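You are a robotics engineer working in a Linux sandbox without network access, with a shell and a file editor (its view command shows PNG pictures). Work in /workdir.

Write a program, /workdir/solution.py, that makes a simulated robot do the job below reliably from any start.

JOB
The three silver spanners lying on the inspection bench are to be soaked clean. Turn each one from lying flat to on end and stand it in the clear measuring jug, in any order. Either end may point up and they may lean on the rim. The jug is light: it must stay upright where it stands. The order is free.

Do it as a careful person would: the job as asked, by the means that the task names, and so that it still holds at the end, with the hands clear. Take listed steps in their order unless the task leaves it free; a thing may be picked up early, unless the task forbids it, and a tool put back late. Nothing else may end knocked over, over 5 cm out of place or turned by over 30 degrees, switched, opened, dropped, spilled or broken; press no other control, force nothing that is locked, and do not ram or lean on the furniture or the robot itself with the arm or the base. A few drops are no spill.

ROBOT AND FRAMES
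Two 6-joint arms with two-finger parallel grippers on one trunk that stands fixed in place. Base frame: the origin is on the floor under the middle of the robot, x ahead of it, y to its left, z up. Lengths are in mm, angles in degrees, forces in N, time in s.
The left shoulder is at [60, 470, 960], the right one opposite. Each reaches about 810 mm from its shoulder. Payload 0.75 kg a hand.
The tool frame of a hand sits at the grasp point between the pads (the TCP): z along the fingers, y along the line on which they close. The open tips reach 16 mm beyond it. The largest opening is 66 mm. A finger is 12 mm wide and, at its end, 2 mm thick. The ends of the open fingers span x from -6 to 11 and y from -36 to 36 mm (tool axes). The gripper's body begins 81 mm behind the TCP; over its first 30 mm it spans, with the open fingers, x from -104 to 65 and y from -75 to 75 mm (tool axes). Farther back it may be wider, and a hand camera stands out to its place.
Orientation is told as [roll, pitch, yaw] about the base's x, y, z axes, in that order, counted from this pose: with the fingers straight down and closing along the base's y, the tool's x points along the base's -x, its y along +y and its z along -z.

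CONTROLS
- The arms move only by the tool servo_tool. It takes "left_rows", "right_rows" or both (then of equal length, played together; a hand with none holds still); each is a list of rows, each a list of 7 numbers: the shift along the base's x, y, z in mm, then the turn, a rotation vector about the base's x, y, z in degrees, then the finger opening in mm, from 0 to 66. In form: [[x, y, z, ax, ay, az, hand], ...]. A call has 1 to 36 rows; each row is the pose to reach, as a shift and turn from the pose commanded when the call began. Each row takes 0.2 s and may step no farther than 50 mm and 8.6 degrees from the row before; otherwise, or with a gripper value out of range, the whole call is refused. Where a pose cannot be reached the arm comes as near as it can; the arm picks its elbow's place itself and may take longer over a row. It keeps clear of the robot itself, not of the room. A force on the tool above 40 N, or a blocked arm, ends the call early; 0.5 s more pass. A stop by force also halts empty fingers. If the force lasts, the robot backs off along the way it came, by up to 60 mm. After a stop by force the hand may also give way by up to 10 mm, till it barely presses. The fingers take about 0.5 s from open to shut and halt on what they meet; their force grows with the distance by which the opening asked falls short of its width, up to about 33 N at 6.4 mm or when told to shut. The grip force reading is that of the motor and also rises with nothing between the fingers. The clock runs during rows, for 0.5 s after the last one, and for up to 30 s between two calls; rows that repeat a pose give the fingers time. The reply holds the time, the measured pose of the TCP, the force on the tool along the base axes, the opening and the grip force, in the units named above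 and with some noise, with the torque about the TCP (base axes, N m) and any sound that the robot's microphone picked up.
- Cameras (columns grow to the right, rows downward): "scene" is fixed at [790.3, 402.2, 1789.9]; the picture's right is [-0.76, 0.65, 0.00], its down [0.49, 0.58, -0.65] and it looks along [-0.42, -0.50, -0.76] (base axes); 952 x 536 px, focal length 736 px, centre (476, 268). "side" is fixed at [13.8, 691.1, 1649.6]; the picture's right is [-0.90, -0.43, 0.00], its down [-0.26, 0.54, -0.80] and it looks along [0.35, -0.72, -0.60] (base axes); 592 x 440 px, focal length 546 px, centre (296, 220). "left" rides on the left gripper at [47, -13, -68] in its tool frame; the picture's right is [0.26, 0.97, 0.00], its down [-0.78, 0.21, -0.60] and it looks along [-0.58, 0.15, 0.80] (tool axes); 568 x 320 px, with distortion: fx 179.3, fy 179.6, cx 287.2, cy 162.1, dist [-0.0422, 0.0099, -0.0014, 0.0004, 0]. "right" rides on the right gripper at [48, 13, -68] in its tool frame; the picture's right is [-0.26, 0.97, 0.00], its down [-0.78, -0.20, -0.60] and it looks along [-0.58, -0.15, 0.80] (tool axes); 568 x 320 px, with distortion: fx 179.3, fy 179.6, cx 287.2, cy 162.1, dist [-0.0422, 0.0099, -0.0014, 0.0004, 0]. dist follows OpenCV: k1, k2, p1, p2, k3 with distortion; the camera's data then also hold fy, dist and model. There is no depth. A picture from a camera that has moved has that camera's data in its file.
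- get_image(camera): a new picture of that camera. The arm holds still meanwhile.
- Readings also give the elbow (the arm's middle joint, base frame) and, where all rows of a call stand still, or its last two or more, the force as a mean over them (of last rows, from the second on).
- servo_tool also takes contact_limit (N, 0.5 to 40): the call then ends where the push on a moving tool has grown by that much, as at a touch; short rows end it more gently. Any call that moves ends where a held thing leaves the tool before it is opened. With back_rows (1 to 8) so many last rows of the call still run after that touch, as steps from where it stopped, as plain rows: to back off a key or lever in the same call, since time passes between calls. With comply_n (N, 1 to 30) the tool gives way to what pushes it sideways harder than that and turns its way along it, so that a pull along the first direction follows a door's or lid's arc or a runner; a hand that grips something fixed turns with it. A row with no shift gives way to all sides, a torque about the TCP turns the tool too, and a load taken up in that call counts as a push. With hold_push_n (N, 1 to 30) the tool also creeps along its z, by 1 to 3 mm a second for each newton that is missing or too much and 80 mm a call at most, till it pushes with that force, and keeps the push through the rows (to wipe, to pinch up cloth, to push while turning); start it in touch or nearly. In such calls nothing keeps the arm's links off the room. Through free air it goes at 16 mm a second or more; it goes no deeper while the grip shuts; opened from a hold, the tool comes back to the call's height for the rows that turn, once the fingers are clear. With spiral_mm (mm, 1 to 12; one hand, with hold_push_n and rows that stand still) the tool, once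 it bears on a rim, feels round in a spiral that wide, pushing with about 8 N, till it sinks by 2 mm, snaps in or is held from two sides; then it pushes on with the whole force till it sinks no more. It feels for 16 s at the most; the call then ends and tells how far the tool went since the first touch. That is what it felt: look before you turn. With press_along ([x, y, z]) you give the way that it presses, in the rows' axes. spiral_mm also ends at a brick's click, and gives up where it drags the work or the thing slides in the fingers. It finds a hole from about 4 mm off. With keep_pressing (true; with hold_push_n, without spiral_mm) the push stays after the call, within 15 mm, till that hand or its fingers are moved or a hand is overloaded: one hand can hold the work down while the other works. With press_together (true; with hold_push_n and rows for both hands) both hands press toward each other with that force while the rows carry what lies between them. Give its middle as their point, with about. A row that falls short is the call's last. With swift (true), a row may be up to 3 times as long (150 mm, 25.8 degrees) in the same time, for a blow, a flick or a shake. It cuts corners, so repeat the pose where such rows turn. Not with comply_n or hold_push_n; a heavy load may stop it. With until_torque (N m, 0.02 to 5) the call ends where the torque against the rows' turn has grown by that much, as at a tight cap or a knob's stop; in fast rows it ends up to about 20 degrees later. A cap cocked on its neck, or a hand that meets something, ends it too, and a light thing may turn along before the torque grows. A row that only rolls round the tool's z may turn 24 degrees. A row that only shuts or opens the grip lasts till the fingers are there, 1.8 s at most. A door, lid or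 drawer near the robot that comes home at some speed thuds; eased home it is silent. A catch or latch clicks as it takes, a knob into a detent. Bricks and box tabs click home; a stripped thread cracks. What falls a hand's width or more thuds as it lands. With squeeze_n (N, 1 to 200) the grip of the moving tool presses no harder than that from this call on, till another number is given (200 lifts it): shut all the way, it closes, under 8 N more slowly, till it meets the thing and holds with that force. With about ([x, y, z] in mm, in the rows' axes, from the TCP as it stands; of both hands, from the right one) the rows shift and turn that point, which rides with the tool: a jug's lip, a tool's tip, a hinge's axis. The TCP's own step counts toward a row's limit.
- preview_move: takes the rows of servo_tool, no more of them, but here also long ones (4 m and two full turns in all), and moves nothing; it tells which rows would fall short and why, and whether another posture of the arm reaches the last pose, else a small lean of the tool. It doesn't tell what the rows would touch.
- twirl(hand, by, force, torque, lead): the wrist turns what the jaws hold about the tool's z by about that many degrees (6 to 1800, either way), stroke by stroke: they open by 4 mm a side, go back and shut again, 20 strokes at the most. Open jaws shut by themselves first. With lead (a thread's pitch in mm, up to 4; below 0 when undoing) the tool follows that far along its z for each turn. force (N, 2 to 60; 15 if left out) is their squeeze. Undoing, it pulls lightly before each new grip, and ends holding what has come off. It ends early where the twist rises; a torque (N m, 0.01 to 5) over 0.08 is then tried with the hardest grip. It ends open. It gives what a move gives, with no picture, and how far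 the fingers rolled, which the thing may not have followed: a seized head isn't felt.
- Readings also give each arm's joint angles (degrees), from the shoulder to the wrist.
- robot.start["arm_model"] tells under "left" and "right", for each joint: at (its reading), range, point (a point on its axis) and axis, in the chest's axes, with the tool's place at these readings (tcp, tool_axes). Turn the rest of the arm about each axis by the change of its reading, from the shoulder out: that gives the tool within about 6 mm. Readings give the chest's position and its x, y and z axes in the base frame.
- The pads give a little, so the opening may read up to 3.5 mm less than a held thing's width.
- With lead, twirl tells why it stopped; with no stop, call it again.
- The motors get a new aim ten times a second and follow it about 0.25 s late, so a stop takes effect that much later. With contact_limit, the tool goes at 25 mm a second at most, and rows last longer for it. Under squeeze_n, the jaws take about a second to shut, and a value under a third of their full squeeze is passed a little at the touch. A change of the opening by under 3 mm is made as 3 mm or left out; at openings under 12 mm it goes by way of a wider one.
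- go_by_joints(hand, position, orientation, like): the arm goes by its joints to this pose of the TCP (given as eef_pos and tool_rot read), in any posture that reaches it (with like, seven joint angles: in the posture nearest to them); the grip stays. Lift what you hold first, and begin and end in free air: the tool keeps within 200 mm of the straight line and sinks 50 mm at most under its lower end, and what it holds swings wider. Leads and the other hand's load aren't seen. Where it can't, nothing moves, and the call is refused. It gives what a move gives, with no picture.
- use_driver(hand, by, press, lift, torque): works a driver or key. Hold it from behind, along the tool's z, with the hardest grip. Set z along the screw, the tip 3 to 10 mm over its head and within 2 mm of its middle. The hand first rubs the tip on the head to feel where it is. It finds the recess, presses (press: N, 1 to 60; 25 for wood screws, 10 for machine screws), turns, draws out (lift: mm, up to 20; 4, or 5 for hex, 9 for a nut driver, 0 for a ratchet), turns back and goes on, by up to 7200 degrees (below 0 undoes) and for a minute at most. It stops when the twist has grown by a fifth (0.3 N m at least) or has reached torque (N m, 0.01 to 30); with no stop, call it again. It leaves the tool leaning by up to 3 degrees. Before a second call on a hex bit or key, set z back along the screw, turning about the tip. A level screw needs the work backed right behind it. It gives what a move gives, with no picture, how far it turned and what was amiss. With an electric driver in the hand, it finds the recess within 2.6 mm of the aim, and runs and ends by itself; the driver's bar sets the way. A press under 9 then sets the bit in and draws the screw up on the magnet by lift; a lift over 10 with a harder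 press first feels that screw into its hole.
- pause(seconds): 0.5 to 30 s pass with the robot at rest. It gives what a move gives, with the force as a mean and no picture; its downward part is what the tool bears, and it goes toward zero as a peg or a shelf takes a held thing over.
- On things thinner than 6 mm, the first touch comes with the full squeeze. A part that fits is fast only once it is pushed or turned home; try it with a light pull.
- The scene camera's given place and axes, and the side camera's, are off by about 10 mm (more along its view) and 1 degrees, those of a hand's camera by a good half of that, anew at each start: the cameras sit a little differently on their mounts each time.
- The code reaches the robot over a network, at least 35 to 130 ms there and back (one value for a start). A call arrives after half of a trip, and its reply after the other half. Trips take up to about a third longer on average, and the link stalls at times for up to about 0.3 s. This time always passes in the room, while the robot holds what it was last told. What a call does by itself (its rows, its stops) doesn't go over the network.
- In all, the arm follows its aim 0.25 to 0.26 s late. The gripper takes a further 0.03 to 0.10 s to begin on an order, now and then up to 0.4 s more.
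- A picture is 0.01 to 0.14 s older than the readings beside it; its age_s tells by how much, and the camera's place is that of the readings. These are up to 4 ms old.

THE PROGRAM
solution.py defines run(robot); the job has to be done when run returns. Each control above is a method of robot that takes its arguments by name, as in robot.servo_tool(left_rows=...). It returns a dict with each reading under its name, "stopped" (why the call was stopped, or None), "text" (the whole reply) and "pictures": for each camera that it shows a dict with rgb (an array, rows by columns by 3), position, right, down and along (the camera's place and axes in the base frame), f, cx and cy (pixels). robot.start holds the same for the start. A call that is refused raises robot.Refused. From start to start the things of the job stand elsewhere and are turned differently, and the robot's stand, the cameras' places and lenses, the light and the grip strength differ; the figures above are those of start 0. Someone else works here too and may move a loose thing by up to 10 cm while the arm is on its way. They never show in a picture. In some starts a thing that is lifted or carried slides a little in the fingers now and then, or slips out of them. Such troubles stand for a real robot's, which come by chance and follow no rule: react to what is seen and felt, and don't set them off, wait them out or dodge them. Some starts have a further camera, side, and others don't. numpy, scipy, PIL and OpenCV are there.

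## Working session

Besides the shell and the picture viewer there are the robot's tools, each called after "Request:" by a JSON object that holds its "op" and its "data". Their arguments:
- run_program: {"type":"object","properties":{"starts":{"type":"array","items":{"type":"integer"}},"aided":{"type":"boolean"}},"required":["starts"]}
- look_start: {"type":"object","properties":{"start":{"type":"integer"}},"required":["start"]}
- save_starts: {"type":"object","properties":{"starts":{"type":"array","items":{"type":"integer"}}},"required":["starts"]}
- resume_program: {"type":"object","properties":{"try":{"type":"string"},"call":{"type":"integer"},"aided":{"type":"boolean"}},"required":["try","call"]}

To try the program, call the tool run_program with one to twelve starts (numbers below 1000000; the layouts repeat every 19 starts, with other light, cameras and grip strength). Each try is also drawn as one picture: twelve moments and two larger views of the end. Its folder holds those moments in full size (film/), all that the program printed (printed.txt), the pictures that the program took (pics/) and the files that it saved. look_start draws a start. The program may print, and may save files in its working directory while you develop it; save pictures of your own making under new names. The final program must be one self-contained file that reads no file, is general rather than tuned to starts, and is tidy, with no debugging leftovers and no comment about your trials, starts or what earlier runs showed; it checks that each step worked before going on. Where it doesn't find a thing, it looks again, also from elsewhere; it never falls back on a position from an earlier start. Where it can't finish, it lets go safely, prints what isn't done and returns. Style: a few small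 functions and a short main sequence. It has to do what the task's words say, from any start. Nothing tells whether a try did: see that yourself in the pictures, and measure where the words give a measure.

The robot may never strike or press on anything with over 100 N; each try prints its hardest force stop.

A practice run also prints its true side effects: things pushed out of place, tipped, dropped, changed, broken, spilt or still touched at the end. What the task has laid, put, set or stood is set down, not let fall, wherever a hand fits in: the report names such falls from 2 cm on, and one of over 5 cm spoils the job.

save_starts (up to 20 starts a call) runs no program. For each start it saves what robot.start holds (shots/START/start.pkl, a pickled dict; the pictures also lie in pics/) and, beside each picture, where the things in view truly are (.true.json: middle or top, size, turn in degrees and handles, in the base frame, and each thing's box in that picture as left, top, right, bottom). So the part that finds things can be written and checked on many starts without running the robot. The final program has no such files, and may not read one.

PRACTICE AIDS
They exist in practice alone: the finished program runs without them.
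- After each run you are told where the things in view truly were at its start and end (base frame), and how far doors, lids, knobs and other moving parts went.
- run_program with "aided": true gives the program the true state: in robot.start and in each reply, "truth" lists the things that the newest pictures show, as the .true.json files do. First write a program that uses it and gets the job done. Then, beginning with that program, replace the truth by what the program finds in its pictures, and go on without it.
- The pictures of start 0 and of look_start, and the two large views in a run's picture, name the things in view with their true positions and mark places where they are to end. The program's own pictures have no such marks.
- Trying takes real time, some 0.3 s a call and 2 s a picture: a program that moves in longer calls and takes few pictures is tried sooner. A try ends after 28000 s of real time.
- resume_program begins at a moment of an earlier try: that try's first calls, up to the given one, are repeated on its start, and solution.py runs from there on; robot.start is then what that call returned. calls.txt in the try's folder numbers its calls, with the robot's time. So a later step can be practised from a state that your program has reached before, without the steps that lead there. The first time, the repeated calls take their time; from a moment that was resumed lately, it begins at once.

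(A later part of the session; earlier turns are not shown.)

```bash
cd /workdir; ls; wc -l src/*; cat mk.sh; cat src/a_geometry.py src/b_vision.py
```

```text
__pycache__
dev
lg.sh
mk.sh
pics
runs
shots
solution.py
sq.sh
src
src_017
src_021
start0
summ.py
  109 src/a_geometry.py
  265 src/b_vision.py
  279 src/c_plan.py
  365 src/d_act.py
 1018 total
#!/bin/sh
cd /workdir; cat src/a_geometry.py src/b_vision.py src/c_plan.py src/d_act.py > solution.py
[ "$1" = final ] || cat dev/hook.py $2 >> solution.py
python3 -m py_compile solution.py && wc -l solution.py
"""Stands three spanners on end in a measuring jug.

Lengths are in mm and angles in degrees; poses are 4 x 4 matrices in the base frame.
A spanner's x points to its fork. A grip is the tool's pose in the frame of a spanner.
"""
from collections import Counter
from itertools import permutations, product

import cv2
import numpy as np
from numpy.linalg import inv, norm
from scipy.spatial.transform import Rotation

BENCH = 860.0
WORK_AREA = np.array([[150, -600], [800, 600]])
LENGTHS = {13: 175.0, 17: 202.0, 19: 216.0}
JUG_HEIGHT, JUG_FLOOR = 145.0, 4.0
JUG_FOOT, JUG_RIM, JUG_SPOUT = 50.0, 59.0, 70.0
PRESS_GREEN = 9.0
PRESS_BODY = [((-55, -125, 0), (55, 100, 22)), ((-30, 10, 22), (30, 80, 170)), ((-30, -100, 170), (30, 80, 240))]
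PRESS_ROOM = [((-60, -135, 0), (60, 135, 22)), ((-50, -110, 0), (50, 110, 330)), ((-70, -45, 0), (70, 45, 455))]

SHOULDERS = {"left": np.array([60.0, 470, 960]), "right": np.array([60.0, -470, 960])}
LINK, WRIST_TO_TCP = 303.0, 200.0
HAND_BODY = [((-15, -75, -108), (19, 75, -81)), ((-25, -25, -200), (25, 25, -81)),
             ((44, -24, -87), (65, 24, -67)), ((-106, -21, -142), (-58, 21, -102))]
FINGERTIP = (4, 0, 16)
FINGER_SHADOW = np.array([(7, 0, 16), (-4, 0, 16), (-26, 0, -80), (15, 36, -38), (15, 66, -48), (-30, 120, -70)])
OPEN = 42.0
# Where the spanners stand, seen from the shoulder: the foot's place (ahead, left), the way they lean and how far.
SLOTS = [(-11, 12, 24, 18), (-13, -15, -22, 18), (-30, 0, 0, 23)]
# How far the left and the right arm swing inward, one survey after the other, while something is missing.
LOOKOUTS = [(-15, -15), (30, -15), (-15, 30), (60, -15), (-15, 60), (10, 10)]
STEPS, BUMPS = 60, 6


# ---------------------------------------------------------------- geometry

def vec(x=0, y=0, z=0):
    return np.stack(np.broadcast_arrays(x, y, z), -1).astype(float)


def heading(angle):
    return vec(np.cos(np.radians(angle)), np.sin(np.radians(angle)))


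def bearing(v):
    return np.degrees(np.arctan2(v[..., 1], v[..., 0]))


def unit(v):
    return v / norm(v, axis=-1, keepdims=True)


def frame(shift=(0, 0, 0), turn=(0, 0, 0)):
    """Poses from shifts and rotation vectors."""
    shift, turn = np.broadcast_arrays(np.asarray(shift, float), np.radians(turn))
    pose = np.zeros(shift.shape[:-1] + (4, 4))
    pose[..., :3, :3] = Rotation.from_rotvec(turn.reshape(-1, 3).copy()).as_matrix().reshape(shift.shape + (3,))
    pose[..., :3, 3], pose[..., 3, 3] = shift, 1
    return pose


def spot(pose):
    return pose[..., :3, 3]


def turn_between(first, second):
    return Rotation.from_matrix(second[:3, :3] @ first[:3, :3].T).as_rotvec(degrees=True)


def raised(pose, height):
    return frame(vec(z=height)) @ pose


def flat(pose, height):
    """The pose laid flat at a height over the bench, with the same side up."""
    return frame((*pose[:2, 3], BENCH + height), vec(z=bearing(pose[:3, 0]))) @ frame(turn=vec(180 * (pose[2, 2] < 0)))


def about(point, turn):
    return frame(point, turn) @ frame(-point)


def place(pose, points):
    return points @ np.swapaxes(pose[..., :3, :3], -1, -2) + pose[..., None, :3, 3]


def grid(*axes):
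    return np.stack(np.meshgrid(*axes, indexing="ij"), -1).reshape(-1, len(axes))


def fill(boxes, step):
    """Points throughout boxes that are given by their lowest and highest corners."""
    return np.concatenate([grid(*(np.linspace(a, b, int((b - a) / step) + 2) for a, b in zip(*box))) for box in boxes])


def search(score, spread, rounds, count=300):
    """Narrows a random cloud of parameters down on the best score(parameters, round)."""
    rng = np.random.default_rng(0)
    cloud = rng.normal(size=(count * 6, len(spread)))
    for stage in rounds:
        value = score(cloud * spread, stage)
        best = cloud[np.argsort(-value)[:count // 10]]
        a, b, c = best[rng.integers(len(best), size=(3, count))]
        cloud = np.r_[best, a + (b - c) * rng.uniform(0.1, 0.7, (count, 1)) + rng.normal(size=a.shape) * 0.02 * stage]
    return best[0] * spread, value.max()


# ---------------------------------------------------------------- seeing

def strokes(points, step):
    """Cuts a polyline into short pieces of equal length."""
    points = np.asarray(points, float)
    run = np.r_[0, np.cumsum(norm(np.diff(points, axis=0), axis=1))]
    cuts = np.linspace(0, run[-1], max(2, round(run[-1] / step) + 1))
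    line = np.stack([np.interp(cuts, run, column) for column in points.T], 1)
    return np.stack([line[:-1], line[1:]], 1)


def arc(centre, radius, first=0, last=360):
    return centre + radius * heading(np.linspace(first, last, 60))


def spanner_outline(size):
    """The edges of shank, ring and fork, each running with the metal on its left."""
    half, ring, head = LENGTHS[size] / 2, 0.7 * size + 1.4, 1.16 * size
    along = np.linspace(2 * ring - half, half - 2.1 * size, 8)
    width = size * np.array([0.45, 0.45, 0.46, 0.46, 0.47, 0.49, 0.54, 0.67])
    shank = [strokes(vec(along, -side * width)[::side], 7) for side in (1, -1)]
    slot = size * vec([0.9, -0.26, -0.53, -0.26, 0.9], [-0.52, -0.52, 0, 0.52, 0.52])
    fork = np.r_[arc((0, 0, 0), head, -130, -39), slot, arc((0, 0, 0), head, 39, 130)]
    return [np.concatenate(shank), strokes(arc((ring - half, 0, 0), ring, 40, 320), 4),
            strokes(place(frame((half - 1.05 * size, 0.16 * size, 0), (0, 0, 16)), fork), 4)]


def edge_outline(size):
    """The bright upper edge of a spanner that has come to rest on the other one; its faces mirror the bench."""
    cuts = LENGTHS[size] * np.array([-0.45, -0.15, 0.15, 0.45])
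    return [np.concatenate([strokes(vec(ends, -2.5 * side, size)[::side], 5) for side in (1, -1)]) for ends in zip(cuts, cuts[1:])]


def silhouette(size, eye):
    """The outline as seen from a point so near that the spanner's thickness shows."""
    parts = []
    for part, thickness in zip(spanner_outline(size), (0.18, 0.64, 0.4)):
        inward = np.cross(vec(z=1), part[:, 1] - part[:, 0])
        face = np.sign(np.sum(inward * (eye - part[:, 0]), 1) * eye[2])
        parts.append(part + vec(z=face * size * thickness / 2)[:, None])
    return parts


def jug_outline(eye):
    """Rim, foot and flanks of the jug as seen from a point in its own frame."""
    slant = (JUG_FOOT + (JUG_RIM - JUG_FOOT) * eye[2] / JUG_HEIGHT) / norm(eye[:2])
    sides = heading(bearing(eye) + np.degrees(np.arccos(min(slant, 0.95))) * np.array([1, -1]))
    flanks = [strokes([side * JUG_FOOT, side * JUG_RIM + vec(z=JUG_HEIGHT)], 7) for side in sides]
    return [strokes(arc((0, 0, JUG_HEIGHT), JUG_RIM), 7), strokes(arc((0, 0, 2), JUG_FOOT), 7), np.concatenate(flanks)]


class View:
    """A picture with its camera, ready for matching outlines against its edges."""

    def __init__(self, picture):
        self.lens, self.rgb, self.blurred = picture, np.uint8(picture["rgb"]), {}
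        self.focal = np.array([picture["f"], picture.get("fy", picture["f"])])
        self.centre = np.array([picture["cx"], picture["cy"]]) - 0.5
        self.dist = np.array(picture.get("dist", np.zeros(5)), float)
        self.pose = frame(picture["position"])
        self.pose[:3, :3] = np.c_[picture["right"], picture["down"], picture["along"]]
        self.grey = cv2.GaussianBlur(self.rgb.astype(np.float32).mean(2), (0, 0), 0.6)
        red, green, blue = cv2.split(cv2.GaussianBlur(self.rgb.astype(np.float32), (0, 0), 0.9))
        self.green = (2 * green - red - blue) / (red + green + blue + 60) / 0.012
        self.colour = np.dstack([np.log(self.grey + 8) / 0.2, self.green])
        self.clear, self.pivot = np.ones(self.grey.shape, np.uint8), spot(self.pose)
        gx, gy = cv2.Scharr(self.grey, -1, 1, 0) / 32, cv2.Scharr(self.grey, -1, 0, 1) / 32
        power = gx * gx + gy * gy
        self.edges = np.dstack([gy * gy - gx * gx, -2 * gx * gy]) / (power + 8 * np.percentile(power, 30) + 0.3)[..., None]

    def project(self, poses, points):
        """Columns and rows of the points at each pose."""
        x, y, z = np.moveaxis(np.float32(inv(self.pose) @ poses)[..., :3, :] @ np.float32(np.c_[points, np.ones(len(points))].T), -2, 0)
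        x, y = np.where(z > 5, x, 1e3) / np.maximum(z, 5), y / np.maximum(z, 5)
        k1, k2, p1, p2, _, fx, fy, cx, cy = np.float32([*self.dist, *self.focal, *self.centre])
        r = np.minimum(x * x + y * y, 6)
        bulge = 1 + k1 * r + k2 * r * r + 2 * p1 * y + 2 * p2 * x
        return cx + fx * (x * bulge + p2 * r), cy + fy * (y * bulge + p1 * r)

    def hide(self, pose, corners):
        """Leaves out what lies behind a convex body."""
        cv2.fillConvexPoly(self.clear, cv2.convexHull(np.int32(np.stack(self.project(pose, corners), 1))), 0)
        self.edges, self.blurred = self.edges * cv2.erode(self.clear, None, iterations=2)[..., None], {}

    def shows(self, poses, points):
        return cv2.remap(self.clear, *self.project(poses.reshape(-1, 4, 4), points), cv2.INTER_NEAREST) > 0

    def at_height(self, pixels, height):
        """Where the pixels lie if they show something at this height."""
        flat = cv2.undistortPoints((pixels.reshape(-1, 1, 2) - self.centre) / self.focal, np.eye(3), self.dist)
        rays = vec(*flat[:, 0].T, 1) @ self.pose[:3, :3].T
        return spot(self.pose) + rays * (height - self.pose[2, 3]) / np.minimum(rays[:, 2:], -0.01)

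    def contrast(self, poses, parts):
        """For each pose and part: how well steel inside the outline stands out from the pale green bench."""
        pieces = np.concatenate(parts)
        inward = unit(np.cross(vec(z=1), pieces[:, 1] - pieces[:, 0]))
        inside, outside = (cv2.remap(self.colour, *self.project(poses, pieces.mean(1) + step * inward), cv2.INTER_LINEAR)
                           for step in (2.5, -6))
        ground = np.median(outside[:, ::5], axis=1, keepdims=True)
        ground = ground + np.clip(outside - ground, -2, 0) * (0.7, 0)
        inside, outside = inside - ground, outside - ground
        steel = np.clip(0.6 - np.mean(np.tanh(inside[..., 1]), 1, keepdims=True), 0, 1) * (ground[:, :1, 1] < PRESS_GREEN)
        fit = np.exp(-outside[..., 0] ** 2 - outside[..., 1] ** 2) - np.exp(-inside[..., 0] ** 2 - inside[..., 1] ** 2)
        return by_part(fit, parts) * steel

    def match(self, poses, parts, blur):
        """For each pose and part: how well the picture's edges run along the outline."""
        if blur not in self.blurred:
            self.blurred[blur] = cv2.GaussianBlur(self.edges, (0, 0), blur) - 0.7 * cv2.GaussianBlur(self.edges, (0, 0), 3 * blur)
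        u, v = self.project(poses, np.concatenate(parts).swapaxes(0, 1).reshape(-1, 3))
        (u, next_u), (v, next_v) = np.hsplit(u, 2), np.hsplit(v, 2)
        du, dv = next_u - u, next_v - v
        seen = cv2.remap(self.blurred[blur], u + du / 2, v + dv / 2, cv2.INTER_LINEAR)
        return by_part((seen[..., 0] * (du * du - dv * dv) + seen[..., 1] * 2 * du * dv) / (du * du + dv * dv + 1e-6), parts)


def by_part(fit, parts):
    return np.stack([piece.mean(1) for piece in np.hsplit(fit, np.cumsum([len(part) for part in parts])[:-1])], 1)


def all_parts(fits, strict=0.5):
    """A score for a whole outline; the stricter, the more it counts that every part is seen."""
    return (1 - strict) * fits.mean(1) + strict * fits.min(1)


def best_apart(poses, score, count, gap):
    """The best of many poses, no two of them nearer than the gap."""
    value = np.concatenate([score(batch) for batch in np.array_split(poses, len(poses) // 4000 + 1)])
    for _ in range(count):
        if value.max() > 0:
            best = poses[value.argmax()]
            value[norm(spot(poses) - spot(best), axis=1) < gap] = 0
            yield best


def find_spanners(view, outline):
    """Things on the bench that are shaped like this outline of the middle spanner, as (score, length, pose), the best first."""

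    def varied(pose, along, across, yaw, length):
        varied = pose @ frame(vec(along, across), vec(z=yaw))
        varied[..., :3, :3] *= abs(length[:, None, None] / LENGTHS[17]) ** np.array([1, 1.7, 1])
        return varied

    def likeness(poses, blur):
        return all_parts(view.contrast(poses, outline) + view.match(poses, outline, blur))

    lines = cv2.createLineSegmentDetector().detect(np.uint8(view.grey))[0]
    rise = outline[0][0, 0, 2]
    ends = view.at_height(np.zeros(4) if lines is None else lines, BENCH + 6 + rise).reshape(-1, 2, 3) - vec(z=rise)
    seeds = [frame((a + b) / 2, vec(z=bearing(b - a))) for a, b in ends
             if 40 < norm(b - a) < 220 and np.all((a[:2] > WORK_AREA[0]) & (a[:2] < WORK_AREA[1]))]
    if not seeds:
        return []
    seeds = varied(np.array(seeds)[:, None], *grid(np.arange(-49, 50, 7), (-7, 0, 7), (0, 180), (175, 195, 215)).T)
    found = []
    for seed in best_apart(seeds.reshape(-1, 4, 4), lambda poses: view.contrast(poses, outline).mean(1), 8, 30):
        length, start = norm(seed[:3, 0]) * LENGTHS[17], frame(spot(seed), vec(z=bearing(seed[:3, 0])))
        for side in start @ frame(turn=[(0, 0, 0), (180, 0, 0), (0, 180, 0), (0, 0, 180)]):
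            x, score = search(lambda x, blur: likeness(varied(side, *(x + (0, 0, 0, length)).T), blur), (6, 2, 2, 12), (2, 2, 1, 1, 1), 100)
            if score > 0.6 and 155 < length + x[3] < 250:
                found.append((score, length + x[3], side @ frame(vec(*x[:2]), vec(z=x[2]))))
    found.sort(key=lambda item: -item[0])
    return [item for i, item in enumerate(found) if not any(overlap(item[2], other[2]) for other in found[:i])]


def overlap(first, second):
    """Whether two poses are those of one and the same spanner."""
    between = inv(first) @ second
    return abs(between[0, 3]) < 150 and abs(between[1, 3]) < 20 and abs(between[0, 0]) > 0.97


def find_jug(view, area=WORK_AREA):
    """The place within the area that looks most like the jug, as (score, pose)."""
    places = grid(*(np.arange(a, b, 4) for a, b in area.T), [BENCH])
    to_eye = spot(view.pose) - places
    outline = jug_outline(vec(np.median(norm(to_eye[:, :2], axis=1)), 0, to_eye[0, 2]))
    seeds = best_apart(frame(places, vec(z=bearing(to_eye))), lambda poses: all_parts(view.match(poses, outline, 2)), 8, 20)
    return best_of(fit_jug(view, seed, 10, 2) for seed in seeds)


def fit_jug(view, jug, shift, tilt):
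    outline = jug_outline(spot(inv(jug) @ view.pose))
    return fit(view, jug, outline, (shift, shift, 5, tilt, tilt, 0), (4, 3, 3, 2, 2, 1.5, 1.5, 1, 1, 1))


def fit_lying(view, size, pose):
    return fit(view, pose, spanner_outline(size), (12, 12, 4, 2, 2.5, 4), (4, 3, 3, 2, 2, 1.5, 1.5, 1.5), lying=True)


def fit_held(view, size, pose):
    outline = silhouette(size, spot(inv(pose) @ view.pose))
    return fit(view, pose, outline, (7, 1, 2, 1, 5, 1.5), (8, 6, 6, 4, 4, 4, 3, 3, 3, 2, 2, 2, 2), strict=0, count=500)


def fit_astride(view, size, pose):
    """Fits the shank and the nearer head of a spanner that lies between the open fingers."""
    eye = spot(inv(pose) @ view.pose)
    shank, ring, fork = silhouette(size, eye)
    blurs = (8, 6, 6, 4, 4, 3, 3, 2, 2, 2, 1.5, 1.5, 1, 1, 1)
    return fit(view, pose, [shank, fork if eye[0] > 0 else ring], (7, 6, 3, 1, 3, 3), blurs, strict=0.9, count=500)


def fit(view, pose, outline, spread, blurs, lying=False, strict=0.5, count=300):
    """Shifts and turns an outline near a pose till its parts in view lie on the picture's edges; gives (score, pose)."""
    shown = [view.shows(pose, part[:, 0])[0] for part in outline]
    outline = [part[pieces] for part, pieces in zip(outline, shown) if pieces.mean() > 0.25]
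    if not outline:
        return 0, pose
    pivot = spot(inv(pose) @ frame(view.pivot))

    def varied(x):
        return pose @ frame(x[..., :3] - np.cross(np.radians(x[..., 3:]), pivot) * (0, 0, 1), x[..., 3:])

    def score(x, blur):
        poses, doubt = varied(x), np.sum((x / np.maximum(spread, 1e-9)) ** 2, 1)
        if lying:
            return all_parts(view.match(poses, outline, blur) + view.contrast(poses, outline)) - 0.015 * doubt
        return all_parts(view.match(poses, outline, blur), strict) - 0.005 / blur * doubt

    x, value = search(score, spread, blurs, count)
    return value * np.concatenate(shown).mean() ** 0.5, varied(x)


def find_press(views):
    """The pose of the green press, which towers over everything else near the spanners, or None."""
    votes = [np.float32(np.where(view.green > PRESS_GREEN, 1, -0.7 * (view.grey > 70)))[::4, ::4].copy() for view in views]
    body, corners = fill(PRESS_BODY, 60), fill(PRESS_BODY, 1000)

    def on_green(poses):
        return sum(cv2.remap(vote, *np.divide(view.project(poses, body), 4), cv2.INTER_LINEAR).mean(1) for view, vote in zip(views, votes))

    def covered(poses):
        total = np.zeros(len(poses))
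        for view, vote in zip(views, votes):
            for i, boxes in enumerate(np.int32(np.dstack(view.project(poses, corners)) / 4 + 0.5).reshape(len(poses), -1, 8, 2)):
                mask = np.zeros(vote.shape, np.uint8)
                for box in boxes[abs(boxes).max((1, 2)) < 500]:
                    cv2.fillConvexPoly(mask, cv2.convexHull(box), 1)
                total[i] += vote[mask > 0].sum() / (np.sum(vote > 0) + 300)
        return total

    def refined(seed):
        x, score = search(lambda x, _: covered(seed @ frame(x * (1, 1, 0), x * (0, 0, 1))), (60, 60, 30), (2, 2, 1, 1, 1, 1), 200)
        return score, seed @ frame(x * (1, 1, 0), x * (0, 0, 1))

    x, y, yaw = grid(*(np.arange(a, b, 25) for a, b in WORK_AREA.T), np.arange(0, 360, 45)).T
    seeds = best_apart(frame(vec(x, y, BENCH), vec(z=yaw)), on_green, 1, 0)
    return best_of(refined(seed @ frame(turn=vec(z=yaw))) for seed in seeds for yaw in (0, 90, 180, 270))[1]


def find_mount(view, tool, opening):
    """Where the hand camera truly sits on the tool, from where it sees the fingertips; gives (score, pose)."""
    edges = [vec([12, 7, -3, -13], side * (opening / 2 + np.array([5.5, 0, 0, 1.2])), [-4, 16, 16, -24]) for side in (1, -1)]
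    outline = [strokes(edge[i:i + 2], 2) for edge in edges for i in range(3)]
    shifts = grid(np.arange(-21, 22, 1.5), np.arange(-21, 22, 1.5), np.arange(-39, 40, 2)) @ view.pose[:3, :3].T
    seeds = best_apart(frame(shifts) @ tool, lambda poses: all_parts(view.match(poses, outline, 2)), 4, 5)
    score, fingers = best_of(fit(view, seed, outline, (2, 2, 2, 0.4, 0.4, 0.4), (1.5, 1, 1, 1, 1)) for seed in [tool, *seeds])
    return score, inv(fingers) @ view.pose


def best_of(results):
    return max(results, key=lambda result: result[0], default=(0, None))
```

```bash
cd /workdir; cat src/c_plan.py
```

```text
# ---------------------------------------------------------------- planning

def euler(order, *angles):
    return Rotation.from_euler(order, np.stack(angles, -1), degrees=True)


def elbow_bend(reach):
    return np.degrees(np.arccos(np.minimum(reach / (2 * LINK), 1)))


def posture(hand, tool):
    """The wrist's distance, bearing and angle from the vertical, seen from the shoulder, and its three joint angles."""
    wrist = spot(tool) - WRIST_TO_TCP * tool[..., :3, 2] - SHOULDERS[hand]
    reach, pan, slope = norm(wrist, axis=-1), bearing(wrist), np.degrees(np.arccos(unit(wrist)[..., 2]))
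    turn = euler("ZY", pan, slope + elbow_bend(reach)).inv() * Rotation.from_matrix(tool[..., :3, :3])
    return np.concatenate([vec(reach, pan, slope), turn.as_euler("ZYZ", degrees=True)], -1)


def tool_at(hand, postures):
    reach, pan, slope, *joints = postures.T
    turn = euler("ZY", pan, slope + elbow_bend(reach)) * euler("ZYZ", *joints)
    wrist = SHOULDERS[hand] + euler("ZY", pan, slope).apply(vec(z=reach))
    return frame(wrist, turn.as_rotvec(degrees=True)) @ frame(vec(z=WRIST_TO_TCP))


def lifted(hand, tool, height):
    """The tool raised as by the shoulder alone, which keeps it in reach."""
    out = (spot(tool) - SHOULDERS[hand]) * (1, 1, 0)
    return raised(about(spot(tool), np.degrees(np.cross(out, vec(z=height)) / np.sum(out ** 2, -1, keepdims=True))) @ tool, height)


def excess(value, limit, step):
    return (np.maximum(value - limit, 0) / step) ** 2


def strain(hand, tools):
    """A cost that grows near full stretch, joint limits and a straight wrist."""
    reach, _, slope, roll, bend, twist = posture(hand, tools).T
    return (excess(reach, 540, 15) + excess(reach, 577, 2.5) + excess(230, reach, 15) + excess(slope - elbow_bend(reach), 72, 3)
            + excess(abs(roll), 145, 8) + excess(abs(twist), 150, 8) + excess(20, bend, 4) + excess(bend, 112, 4))


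def hand_points(opening):
    fingers = [((low, -opening / 2 - thick, back), (high, opening / 2 + thick, front)) for low, high, thick, back, front in
               ((-4, 9, 3, 0, 16), (-12, 17, 11, -25, -8), (-22, 25, 28, -81, -40))]
    return fill(fingers + HAND_BODY, 16)


def spanner_boxes(size):
    half, ring, head, shank = LENGTHS[size] / 2, 0.7 * size + 1.4, 1.14 * size, 0.55 * size
    return [((-half, -ring, -5), (2 * ring - half, ring, 5)), ((-half, -shank, -3), (half, shank, 3)),
            ((half - 1.8 * head, -head, -4), (half, head, 4))]


class World:
    """What is known of the bench. Standing spanners are kept by their shift from the jug."""

    def __init__(self):
        self.jug, self.press = frame(), None
        self.lying, self.standing, self.places, self.snags, self.bumps = {}, {}, [], [], []
        self.jug_lost, self.dropped, self.surveys, self.regrips, self.tries = True, set(), 0, 0, Counter()

    def missing(self):
        """The parts of the job that are not known to be done."""
        sizes = [size for size in LENGTHS if size in self.lying or size in self.dropped or size not in self.standing]
        return [f"standing the {size} mm spanner in the jug" for size in sizes] + ["finding the jug upright"] * self.jug_lost

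    def room(self, points, but=None):
        """The distance from each point to the nearest thing other than the given spanner."""
        things = [(pose, spanner_boxes(size)) for size, pose in self.lying.items() if size != but]
        things += [(self.jug @ pose, spanner_boxes(size)) for size, pose in self.standing.items()]
        things += [] if self.press is None else [(self.press, PRESS_ROOM)]
        x, y, z = np.moveaxis(points - spot(self.jug), -1, 0)
        inner, outer = (np.interp(z, (0, 125, JUG_HEIGHT), (JUG_FOOT, JUG_RIM - 1, top)) for top in (JUG_RIM, JUG_SPOUT))
        room = np.hypot(np.hypot(x, y) - np.clip(np.hypot(x, y), inner, outer), np.maximum(z - JUG_HEIGHT, 0)) - 1
        for pose, boxes in things:
            local = np.float32(np.moveaxis(place(inv(pose), points), -1, 0)).copy()
            for box in boxes:
                room = np.minimum(room, np.sqrt(sum((axis - np.clip(axis, a, b)) ** 2 for axis, a, b in zip(local, *box))))
        return room

    def cost(self, hand, tools, but=None):
        return strain(hand, tools) + self.crowding(hand, tools, OPEN, but)

    def crowding(self, hand, tools, opening, but=None):
        """A cost that grows as hand and forearm come near things, or near where they were stopped."""
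        points = hand_points(opening)
        wanted = np.minimum(4 + 0.2 * (FINGERTIP[2] - points[:, 2]), 22)
        reach, pan, slope = posture(hand, tools).T[:3]
        elbow = SHOULDERS[hand] + euler("ZY", pan, slope - elbow_bend(reach)).apply(vec(z=LINK))
        forearm = np.linspace(elbow, spot(tools @ frame(vec(z=-WRIST_TO_TCP))), 12, axis=1)
        room, arm_room = self.room(place(tools, points), but), self.room(forearm).min(1)
        return (excess(wanted, room, wanted / 5).max(1) + excess(3, room, 1).sum(1) + excess(60, arm_room, 10)
                + excess(25, arm_room, 2) + sum(excess(60, norm(spot(tools) - bump, axis=1), 15) for bump in self.bumps))


def grip_pose(end, offset, lean, skew=0, side=0):
    """The tool in the frame of a lying spanner; it leans toward the end that will point up (0: fork, 180: ring)."""
    return (frame(turn=vec(z=end)) @ frame(vec(offset, 0, -6), vec(z=skew)) @ frame(turn=vec(side))
            @ frame(turn=vec(y=lean)) @ frame(turn=vec(180)) @ frame(-vec(*FINGERTIP)))


def squared(grip):
    """The grip with the shank flat against the pads and midway between them."""
    turn = np.degrees(np.cross(grip[:3, 1], vec(y=np.sign(grip[1, 1]))))
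    return frame(vec(y=-grip[1, 3])) @ about(spot(grip), turn) @ grip


def face_up(spanner):
    return frame(spot(spanner), vec(z=bearing(spanner[:3, 0])))


def stand_poses(size, grip, foot, top, facing):
    """Spanners with the lower end at foot, the shank through top and the side that is away from the hand toward facing."""
    up = unit(top - foot)
    x = up * np.sign(grip[0, 0])
    y = unit(np.cross(heading(facing) * np.sign(grip[2, 2]), x))
    poses = frame(foot + up * LENGTHS[size] / 2)
    poses[..., :3, :3] = np.stack([x, y, np.cross(x, y)], -1)
    return poses


def way_in(size, grip, foot, leaning, lean, facing):
    """The spanner's poses, as shifts from the jug: from upright over the rim down to the floor, and last at rest on the rim."""
    entry, toward = foot * 0.5 - 8 * heading(facing), heading(leaning)
    slant = toward * np.tan(np.radians(lean))[..., None]
    way = [stand_poses(size, grip, low + vec(z=height), low + vec(z=height + 1) + share * slant, facing)
           for low, height, share in ((entry, 175, 0), (entry, 120, 0.2), (entry, 70, 0.6), (foot, 30, 0.85), (foot, JUG_FLOOR, 1))]
    along = np.sum(foot * toward, -1, keepdims=True)
    to_rim = np.sqrt(abs(along ** 2 + (JUG_RIM - 6) ** 2 - np.sum(foot ** 2, -1, keepdims=True))) - along
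    return way + [stand_poses(size, grip, foot + vec(z=JUG_FLOOR), foot + toward * to_rim + vec(z=JUG_HEIGHT), facing)]


def plan_stand(world, hand, size, grip, now=None):
    """The best way to stand a spanner that is held with this grip, as (cost, way in).

    It leans well away from the hand, so that it cannot topple back, and stops short of the rim, which would rock the jug.
    """
    fan = bearing(spot(world.jug) - SHOULDERS[hand])
    slot, spread = np.r_[SLOTS[len(world.standing.keys() - {size})], 0], np.array([9, 8, 12, 3, 14])
    body = fill(spanner_boxes(size), 12)

    def way(x):
        ahead, left, leaning, lean, twist = (slot + x).T
        foot = ahead[..., None] * heading(fan) + left[..., None] * heading(fan + 90)
        return way_in(size, grip, foot, fan + leaning, lean, fan + leaning + twist)

    def score(x, _):
        entry, _, half, low, final, _ = (world.jug @ poses for poses in way(x))
        cost = 0.5 * np.sum((x / spread) ** 2, 1) + excess(18, slot[3] + x[:, 3], 1)
        cost += np.max([strain(hand, poses @ grip) for poses in (entry, half, final)], 0)
        if now is not None:
            cost += excess(abs(posture(hand, final @ grip)[:, 5] - posture(hand, now)[5]), 90, 30)
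        for snag in world.snags:
            cost += excess(20, norm(spot(final)[:, :2] - snag, axis=1), 4)
        good = np.argsort(cost)[:120]
        tight = [world.room(place(poses[good], body), size).min(1) for poses in (half, low, final)]
        cost[good] += (world.crowding(hand, final[good] @ grip, size + 14, size)
                       + excess(9, tight[0], 5) + excess(9, tight[1], 5) + excess(8, tight[2], 2.5) - 1e6)
        return -cost - 1e6

    x, value = search(score, spread, (3, 2, 1, 1), 120)
    return -value, way(x)


def plan_pick(world, hands):
    """The next move, as (hand, size, grip, goal). With a goal, the spanner is first to be laid there, where it is easier to take.

    The shortest goes first if it can, as the fingers reach deepest into the jug for it.
    """
    options = []
    sizes = sorted(world.lying, key=lambda size: (world.tries[size] // 4, size))
    for (place_in_line, hand), (rank, size) in product(enumerate(hands), enumerate(sizes)):
        spanner, near = face_up(world.lying[size]), 52 - 1.8 * size
        end, offset, lean = np.r_[grid([0], [near], range(-4, 38, 8)), grid([180], [near + 3, 38, 46], range(-4, 38, 8))].T
        grips = grip_pose(end, offset, lean)
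        liking = 3 * place_in_line + 20 * rank + ((lean - 8) / 20) ** 4 + (offset - near) / 15
        options += [(cost, hand, size, grip, grip, None) for cost, grip in zip(liking + world.cost(hand, spanner @ grips, size), grips)]
        kinds = grid([0, 180], [0, near], [0, 20, 32, 44], [0, -12, 12, -24, 24], [0, -6, 6])
        drag_costs = world.cost(hand, spanner @ grip_pose(*kinds.T), size) + np.sum((kinds[:, 2:] / (50, 15, 6)) ** 2, 1)
        drag = grip_pose(*kinds[drag_costs.argmin()])
        for former, share in product(world.places, (0, 0.3)):
            goal = frame(share * (spot(spanner) - spot(former))) @ former
            costs = (liking + world.cost(hand, goal @ grips, size) + 2 + norm(spot(goal) - spot(spanner)) / 60
                     + drag_costs.min() + world.cost(hand, goal @ drag[None], size)
                     + excess(12, world.room(place(goal, fill(spanner_boxes(size), 12)), size).min(), 1))
            options += [(cost, hand, size, grip, drag, goal) for cost, grip in zip(costs, grips)]
    best, choice, stand_costs = np.inf, None, {}
    for cost, hand, size, grip, first_grip, goal in sorted(options, key=lambda option: option[0]):
        key = hand, size, grip.tobytes()
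        if key not in stand_costs and cost + 1 < best and len(stand_costs) < 24:
            stand_costs[key] = plan_stand(world, hand, size, grip)[0]
            if cost + stand_costs[key] < best:
                best, choice = cost + stand_costs[key], (hand, size, first_grip, goal)
    return choice


def unseen(arm, tools, pose, outline):
    """For each tool pose, the share of an outline that the hand camera would miss, if the thing lay a little off."""
    points = (np.concatenate(outline)[::3, :1] + grid([-15, 15], [-15, 15], [0])).reshape(-1, 3)
    view = arm.view if arm.held else arm.empty_view
    return 1 - view.shows(view.pose @ inv(tools @ arm.mount) @ pose, points).mean(1)


def plan_looks(world, arm, size, grip, high):
    """Tool poses much like the grip from which the whole spanner is seen: from near, or from high along with the jug."""
    spanner, heights = face_up(world.lying[size]), [160, 190, 230, 270] if high else [45, 65, 90]
    offset, lean, skew, side, height = grid([30, 60, 90], np.arange(-20, 41, 10), [0, -20, 20], np.arange(-30, 31, 15), heights).T
    grips = grip_pose(180 * (grip[0, 0] < 0), offset, lean, skew, side)
    grips = grips @ frame(vec(z=height / grips[:, 2, 2]))
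    tools, unlike = spanner @ grips, np.sum((grips - grip)[:, :3, :3] ** 2, (1, 2))
    cost = 40 * unseen(arm, tools, spanner, spanner_outline(size)) + (lean / 20) ** 2
    cost += unlike + (side / 20) ** 2 + 10 * unseen(arm, tools, world.jug, jug_outline(vec(999))) if high else 8 * unlike + height / 30
    return cheapest(world, arm.hand, tools, cost)


def cheapest(world, hand, tools, cost):
    """Yields the cheapest of the tool poses, then up to two more in free air that lie well away from those before."""
    cost = cost + strain(hand, tools)
    for count in range(3):
        good = np.argsort(cost)[:250]
        crowding = world.crowding(hand, tools[good], 66)
        best = np.argmin(cost[good] + crowding)
        if count == 0 or crowding[best] < 20:
            yield tools[good[best]]
        cost += excess(150, norm(spot(tools) - spot(tools[good[best]]), axis=1), 20)


def exposure(world, arm, tools):
    """A cost that grows as a load is carried high, or away from the middle of the things on the bench and so toward its edges."""
    if not arm.held:
        return np.zeros(len(tools))
    middle = np.mean([spot(pose) for pose in (world.jug, world.press, *world.places) if pose is not None], 0)
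    away = spot(tools @ inv(arm.grip)) - middle
    return excess(norm(away[:, :2], axis=1), 30, 40) + excess(away[:, 2], 220, 80)


def plan_jug_looks(world, arm, tool):
    """Places over the bench for the tool, turned much as it is, from which the jug is seen past fingers and load."""
    back, aside, height, dip, swing = grid(range(0, 241, 30), range(-180, 181, 30), range(210, 361, 30), [0, 10, 20], [0, -15, 15]).T
    ahead = bearing(tool[:3, 2])
    places = place(frame(spot(world.jug), vec(z=ahead)), vec(-back, aside, height))
    tools = frame(places, vec(z=swing)) @ frame(turn=dip[:, None] * heading(ahead + 90)) @ frame(-spot(tool)) @ tool
    cost = (20 * unseen(arm, tools, world.jug, jug_outline(vec(999))) + norm(vec(back, aside, height - 180), axis=1) / 40
            + (dip + abs(swing)) / 15 + excess(70, world.room(place(tools, arm.load())).min(1), 8) + exposure(world, arm, tools))
    return cheapest(world, arm.hand, tools, cost)


def arched_route(arm, goal, arch, count):
    """Tool poses that lead to the goal joint by joint, bulging out, left and up. A load goes by the straight way instead."""
    first, last = posture(arm.hand, np.array([arm.tool, goal]))
    time = np.linspace(0, np.pi, count)[:, None]
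    share, bulge = (1 - np.cos(time)) / 2, np.sin(time) * arch
    postures = first + share * (last - first)
    postures[:, :3] += bulge / (1, 8, -8)
    line = spot(arm.tool) + share * (spot(goal) - spot(arm.tool)) + place(frame(turn=vec(z=last[1])), bulge)
    for _ in range(12 if arm.held else 0):
        tools = tool_at(arm.hand, postures)
        postures[:, :3] = posture(arm.hand, frame((line - spot(tools)) / 2) @ tools)[:, :3]
    return tool_at(arm.hand, postures)


def plan_route(world, arm, goal):
    """The route that best keeps arm and load clear of things, and a load low over the bench, or None."""

    def cost(arch):
        tools = arched_route(arm, goal, arch, 20)
        points = place(tools, np.r_[arm.load(), fill(HAND_BODY, 1000)])
        room = np.minimum(world.room(points), points[..., 2] - BENCH).min(1)
        wanted = np.min([room[end] + norm(points - points[end], axis=2).max(1) / 3 for end in (0, -1)], 0)
        costs = world.cost(arm.hand, tools) + excess(np.minimum(wanted, 70), room, 10) + excess(np.minimum(wanted, 40), room, 3)
        exposed = exposure(world, arm, tools)
        return costs.mean() + costs.max() / 4 + exposed.mean() + exposed.max() + np.sum((arch / 250) ** 2)

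    tools = arched_route(arm, goal, min(grid([0, -60, -130], [0, -80, 80], [0, 40, 70, 110, 180]), key=cost), 201)
    crowding = world.crowding(arm.hand, tools[::8], OPEN)
    return tools if crowding.max() < 150 + 2 * crowding[0] else None
```

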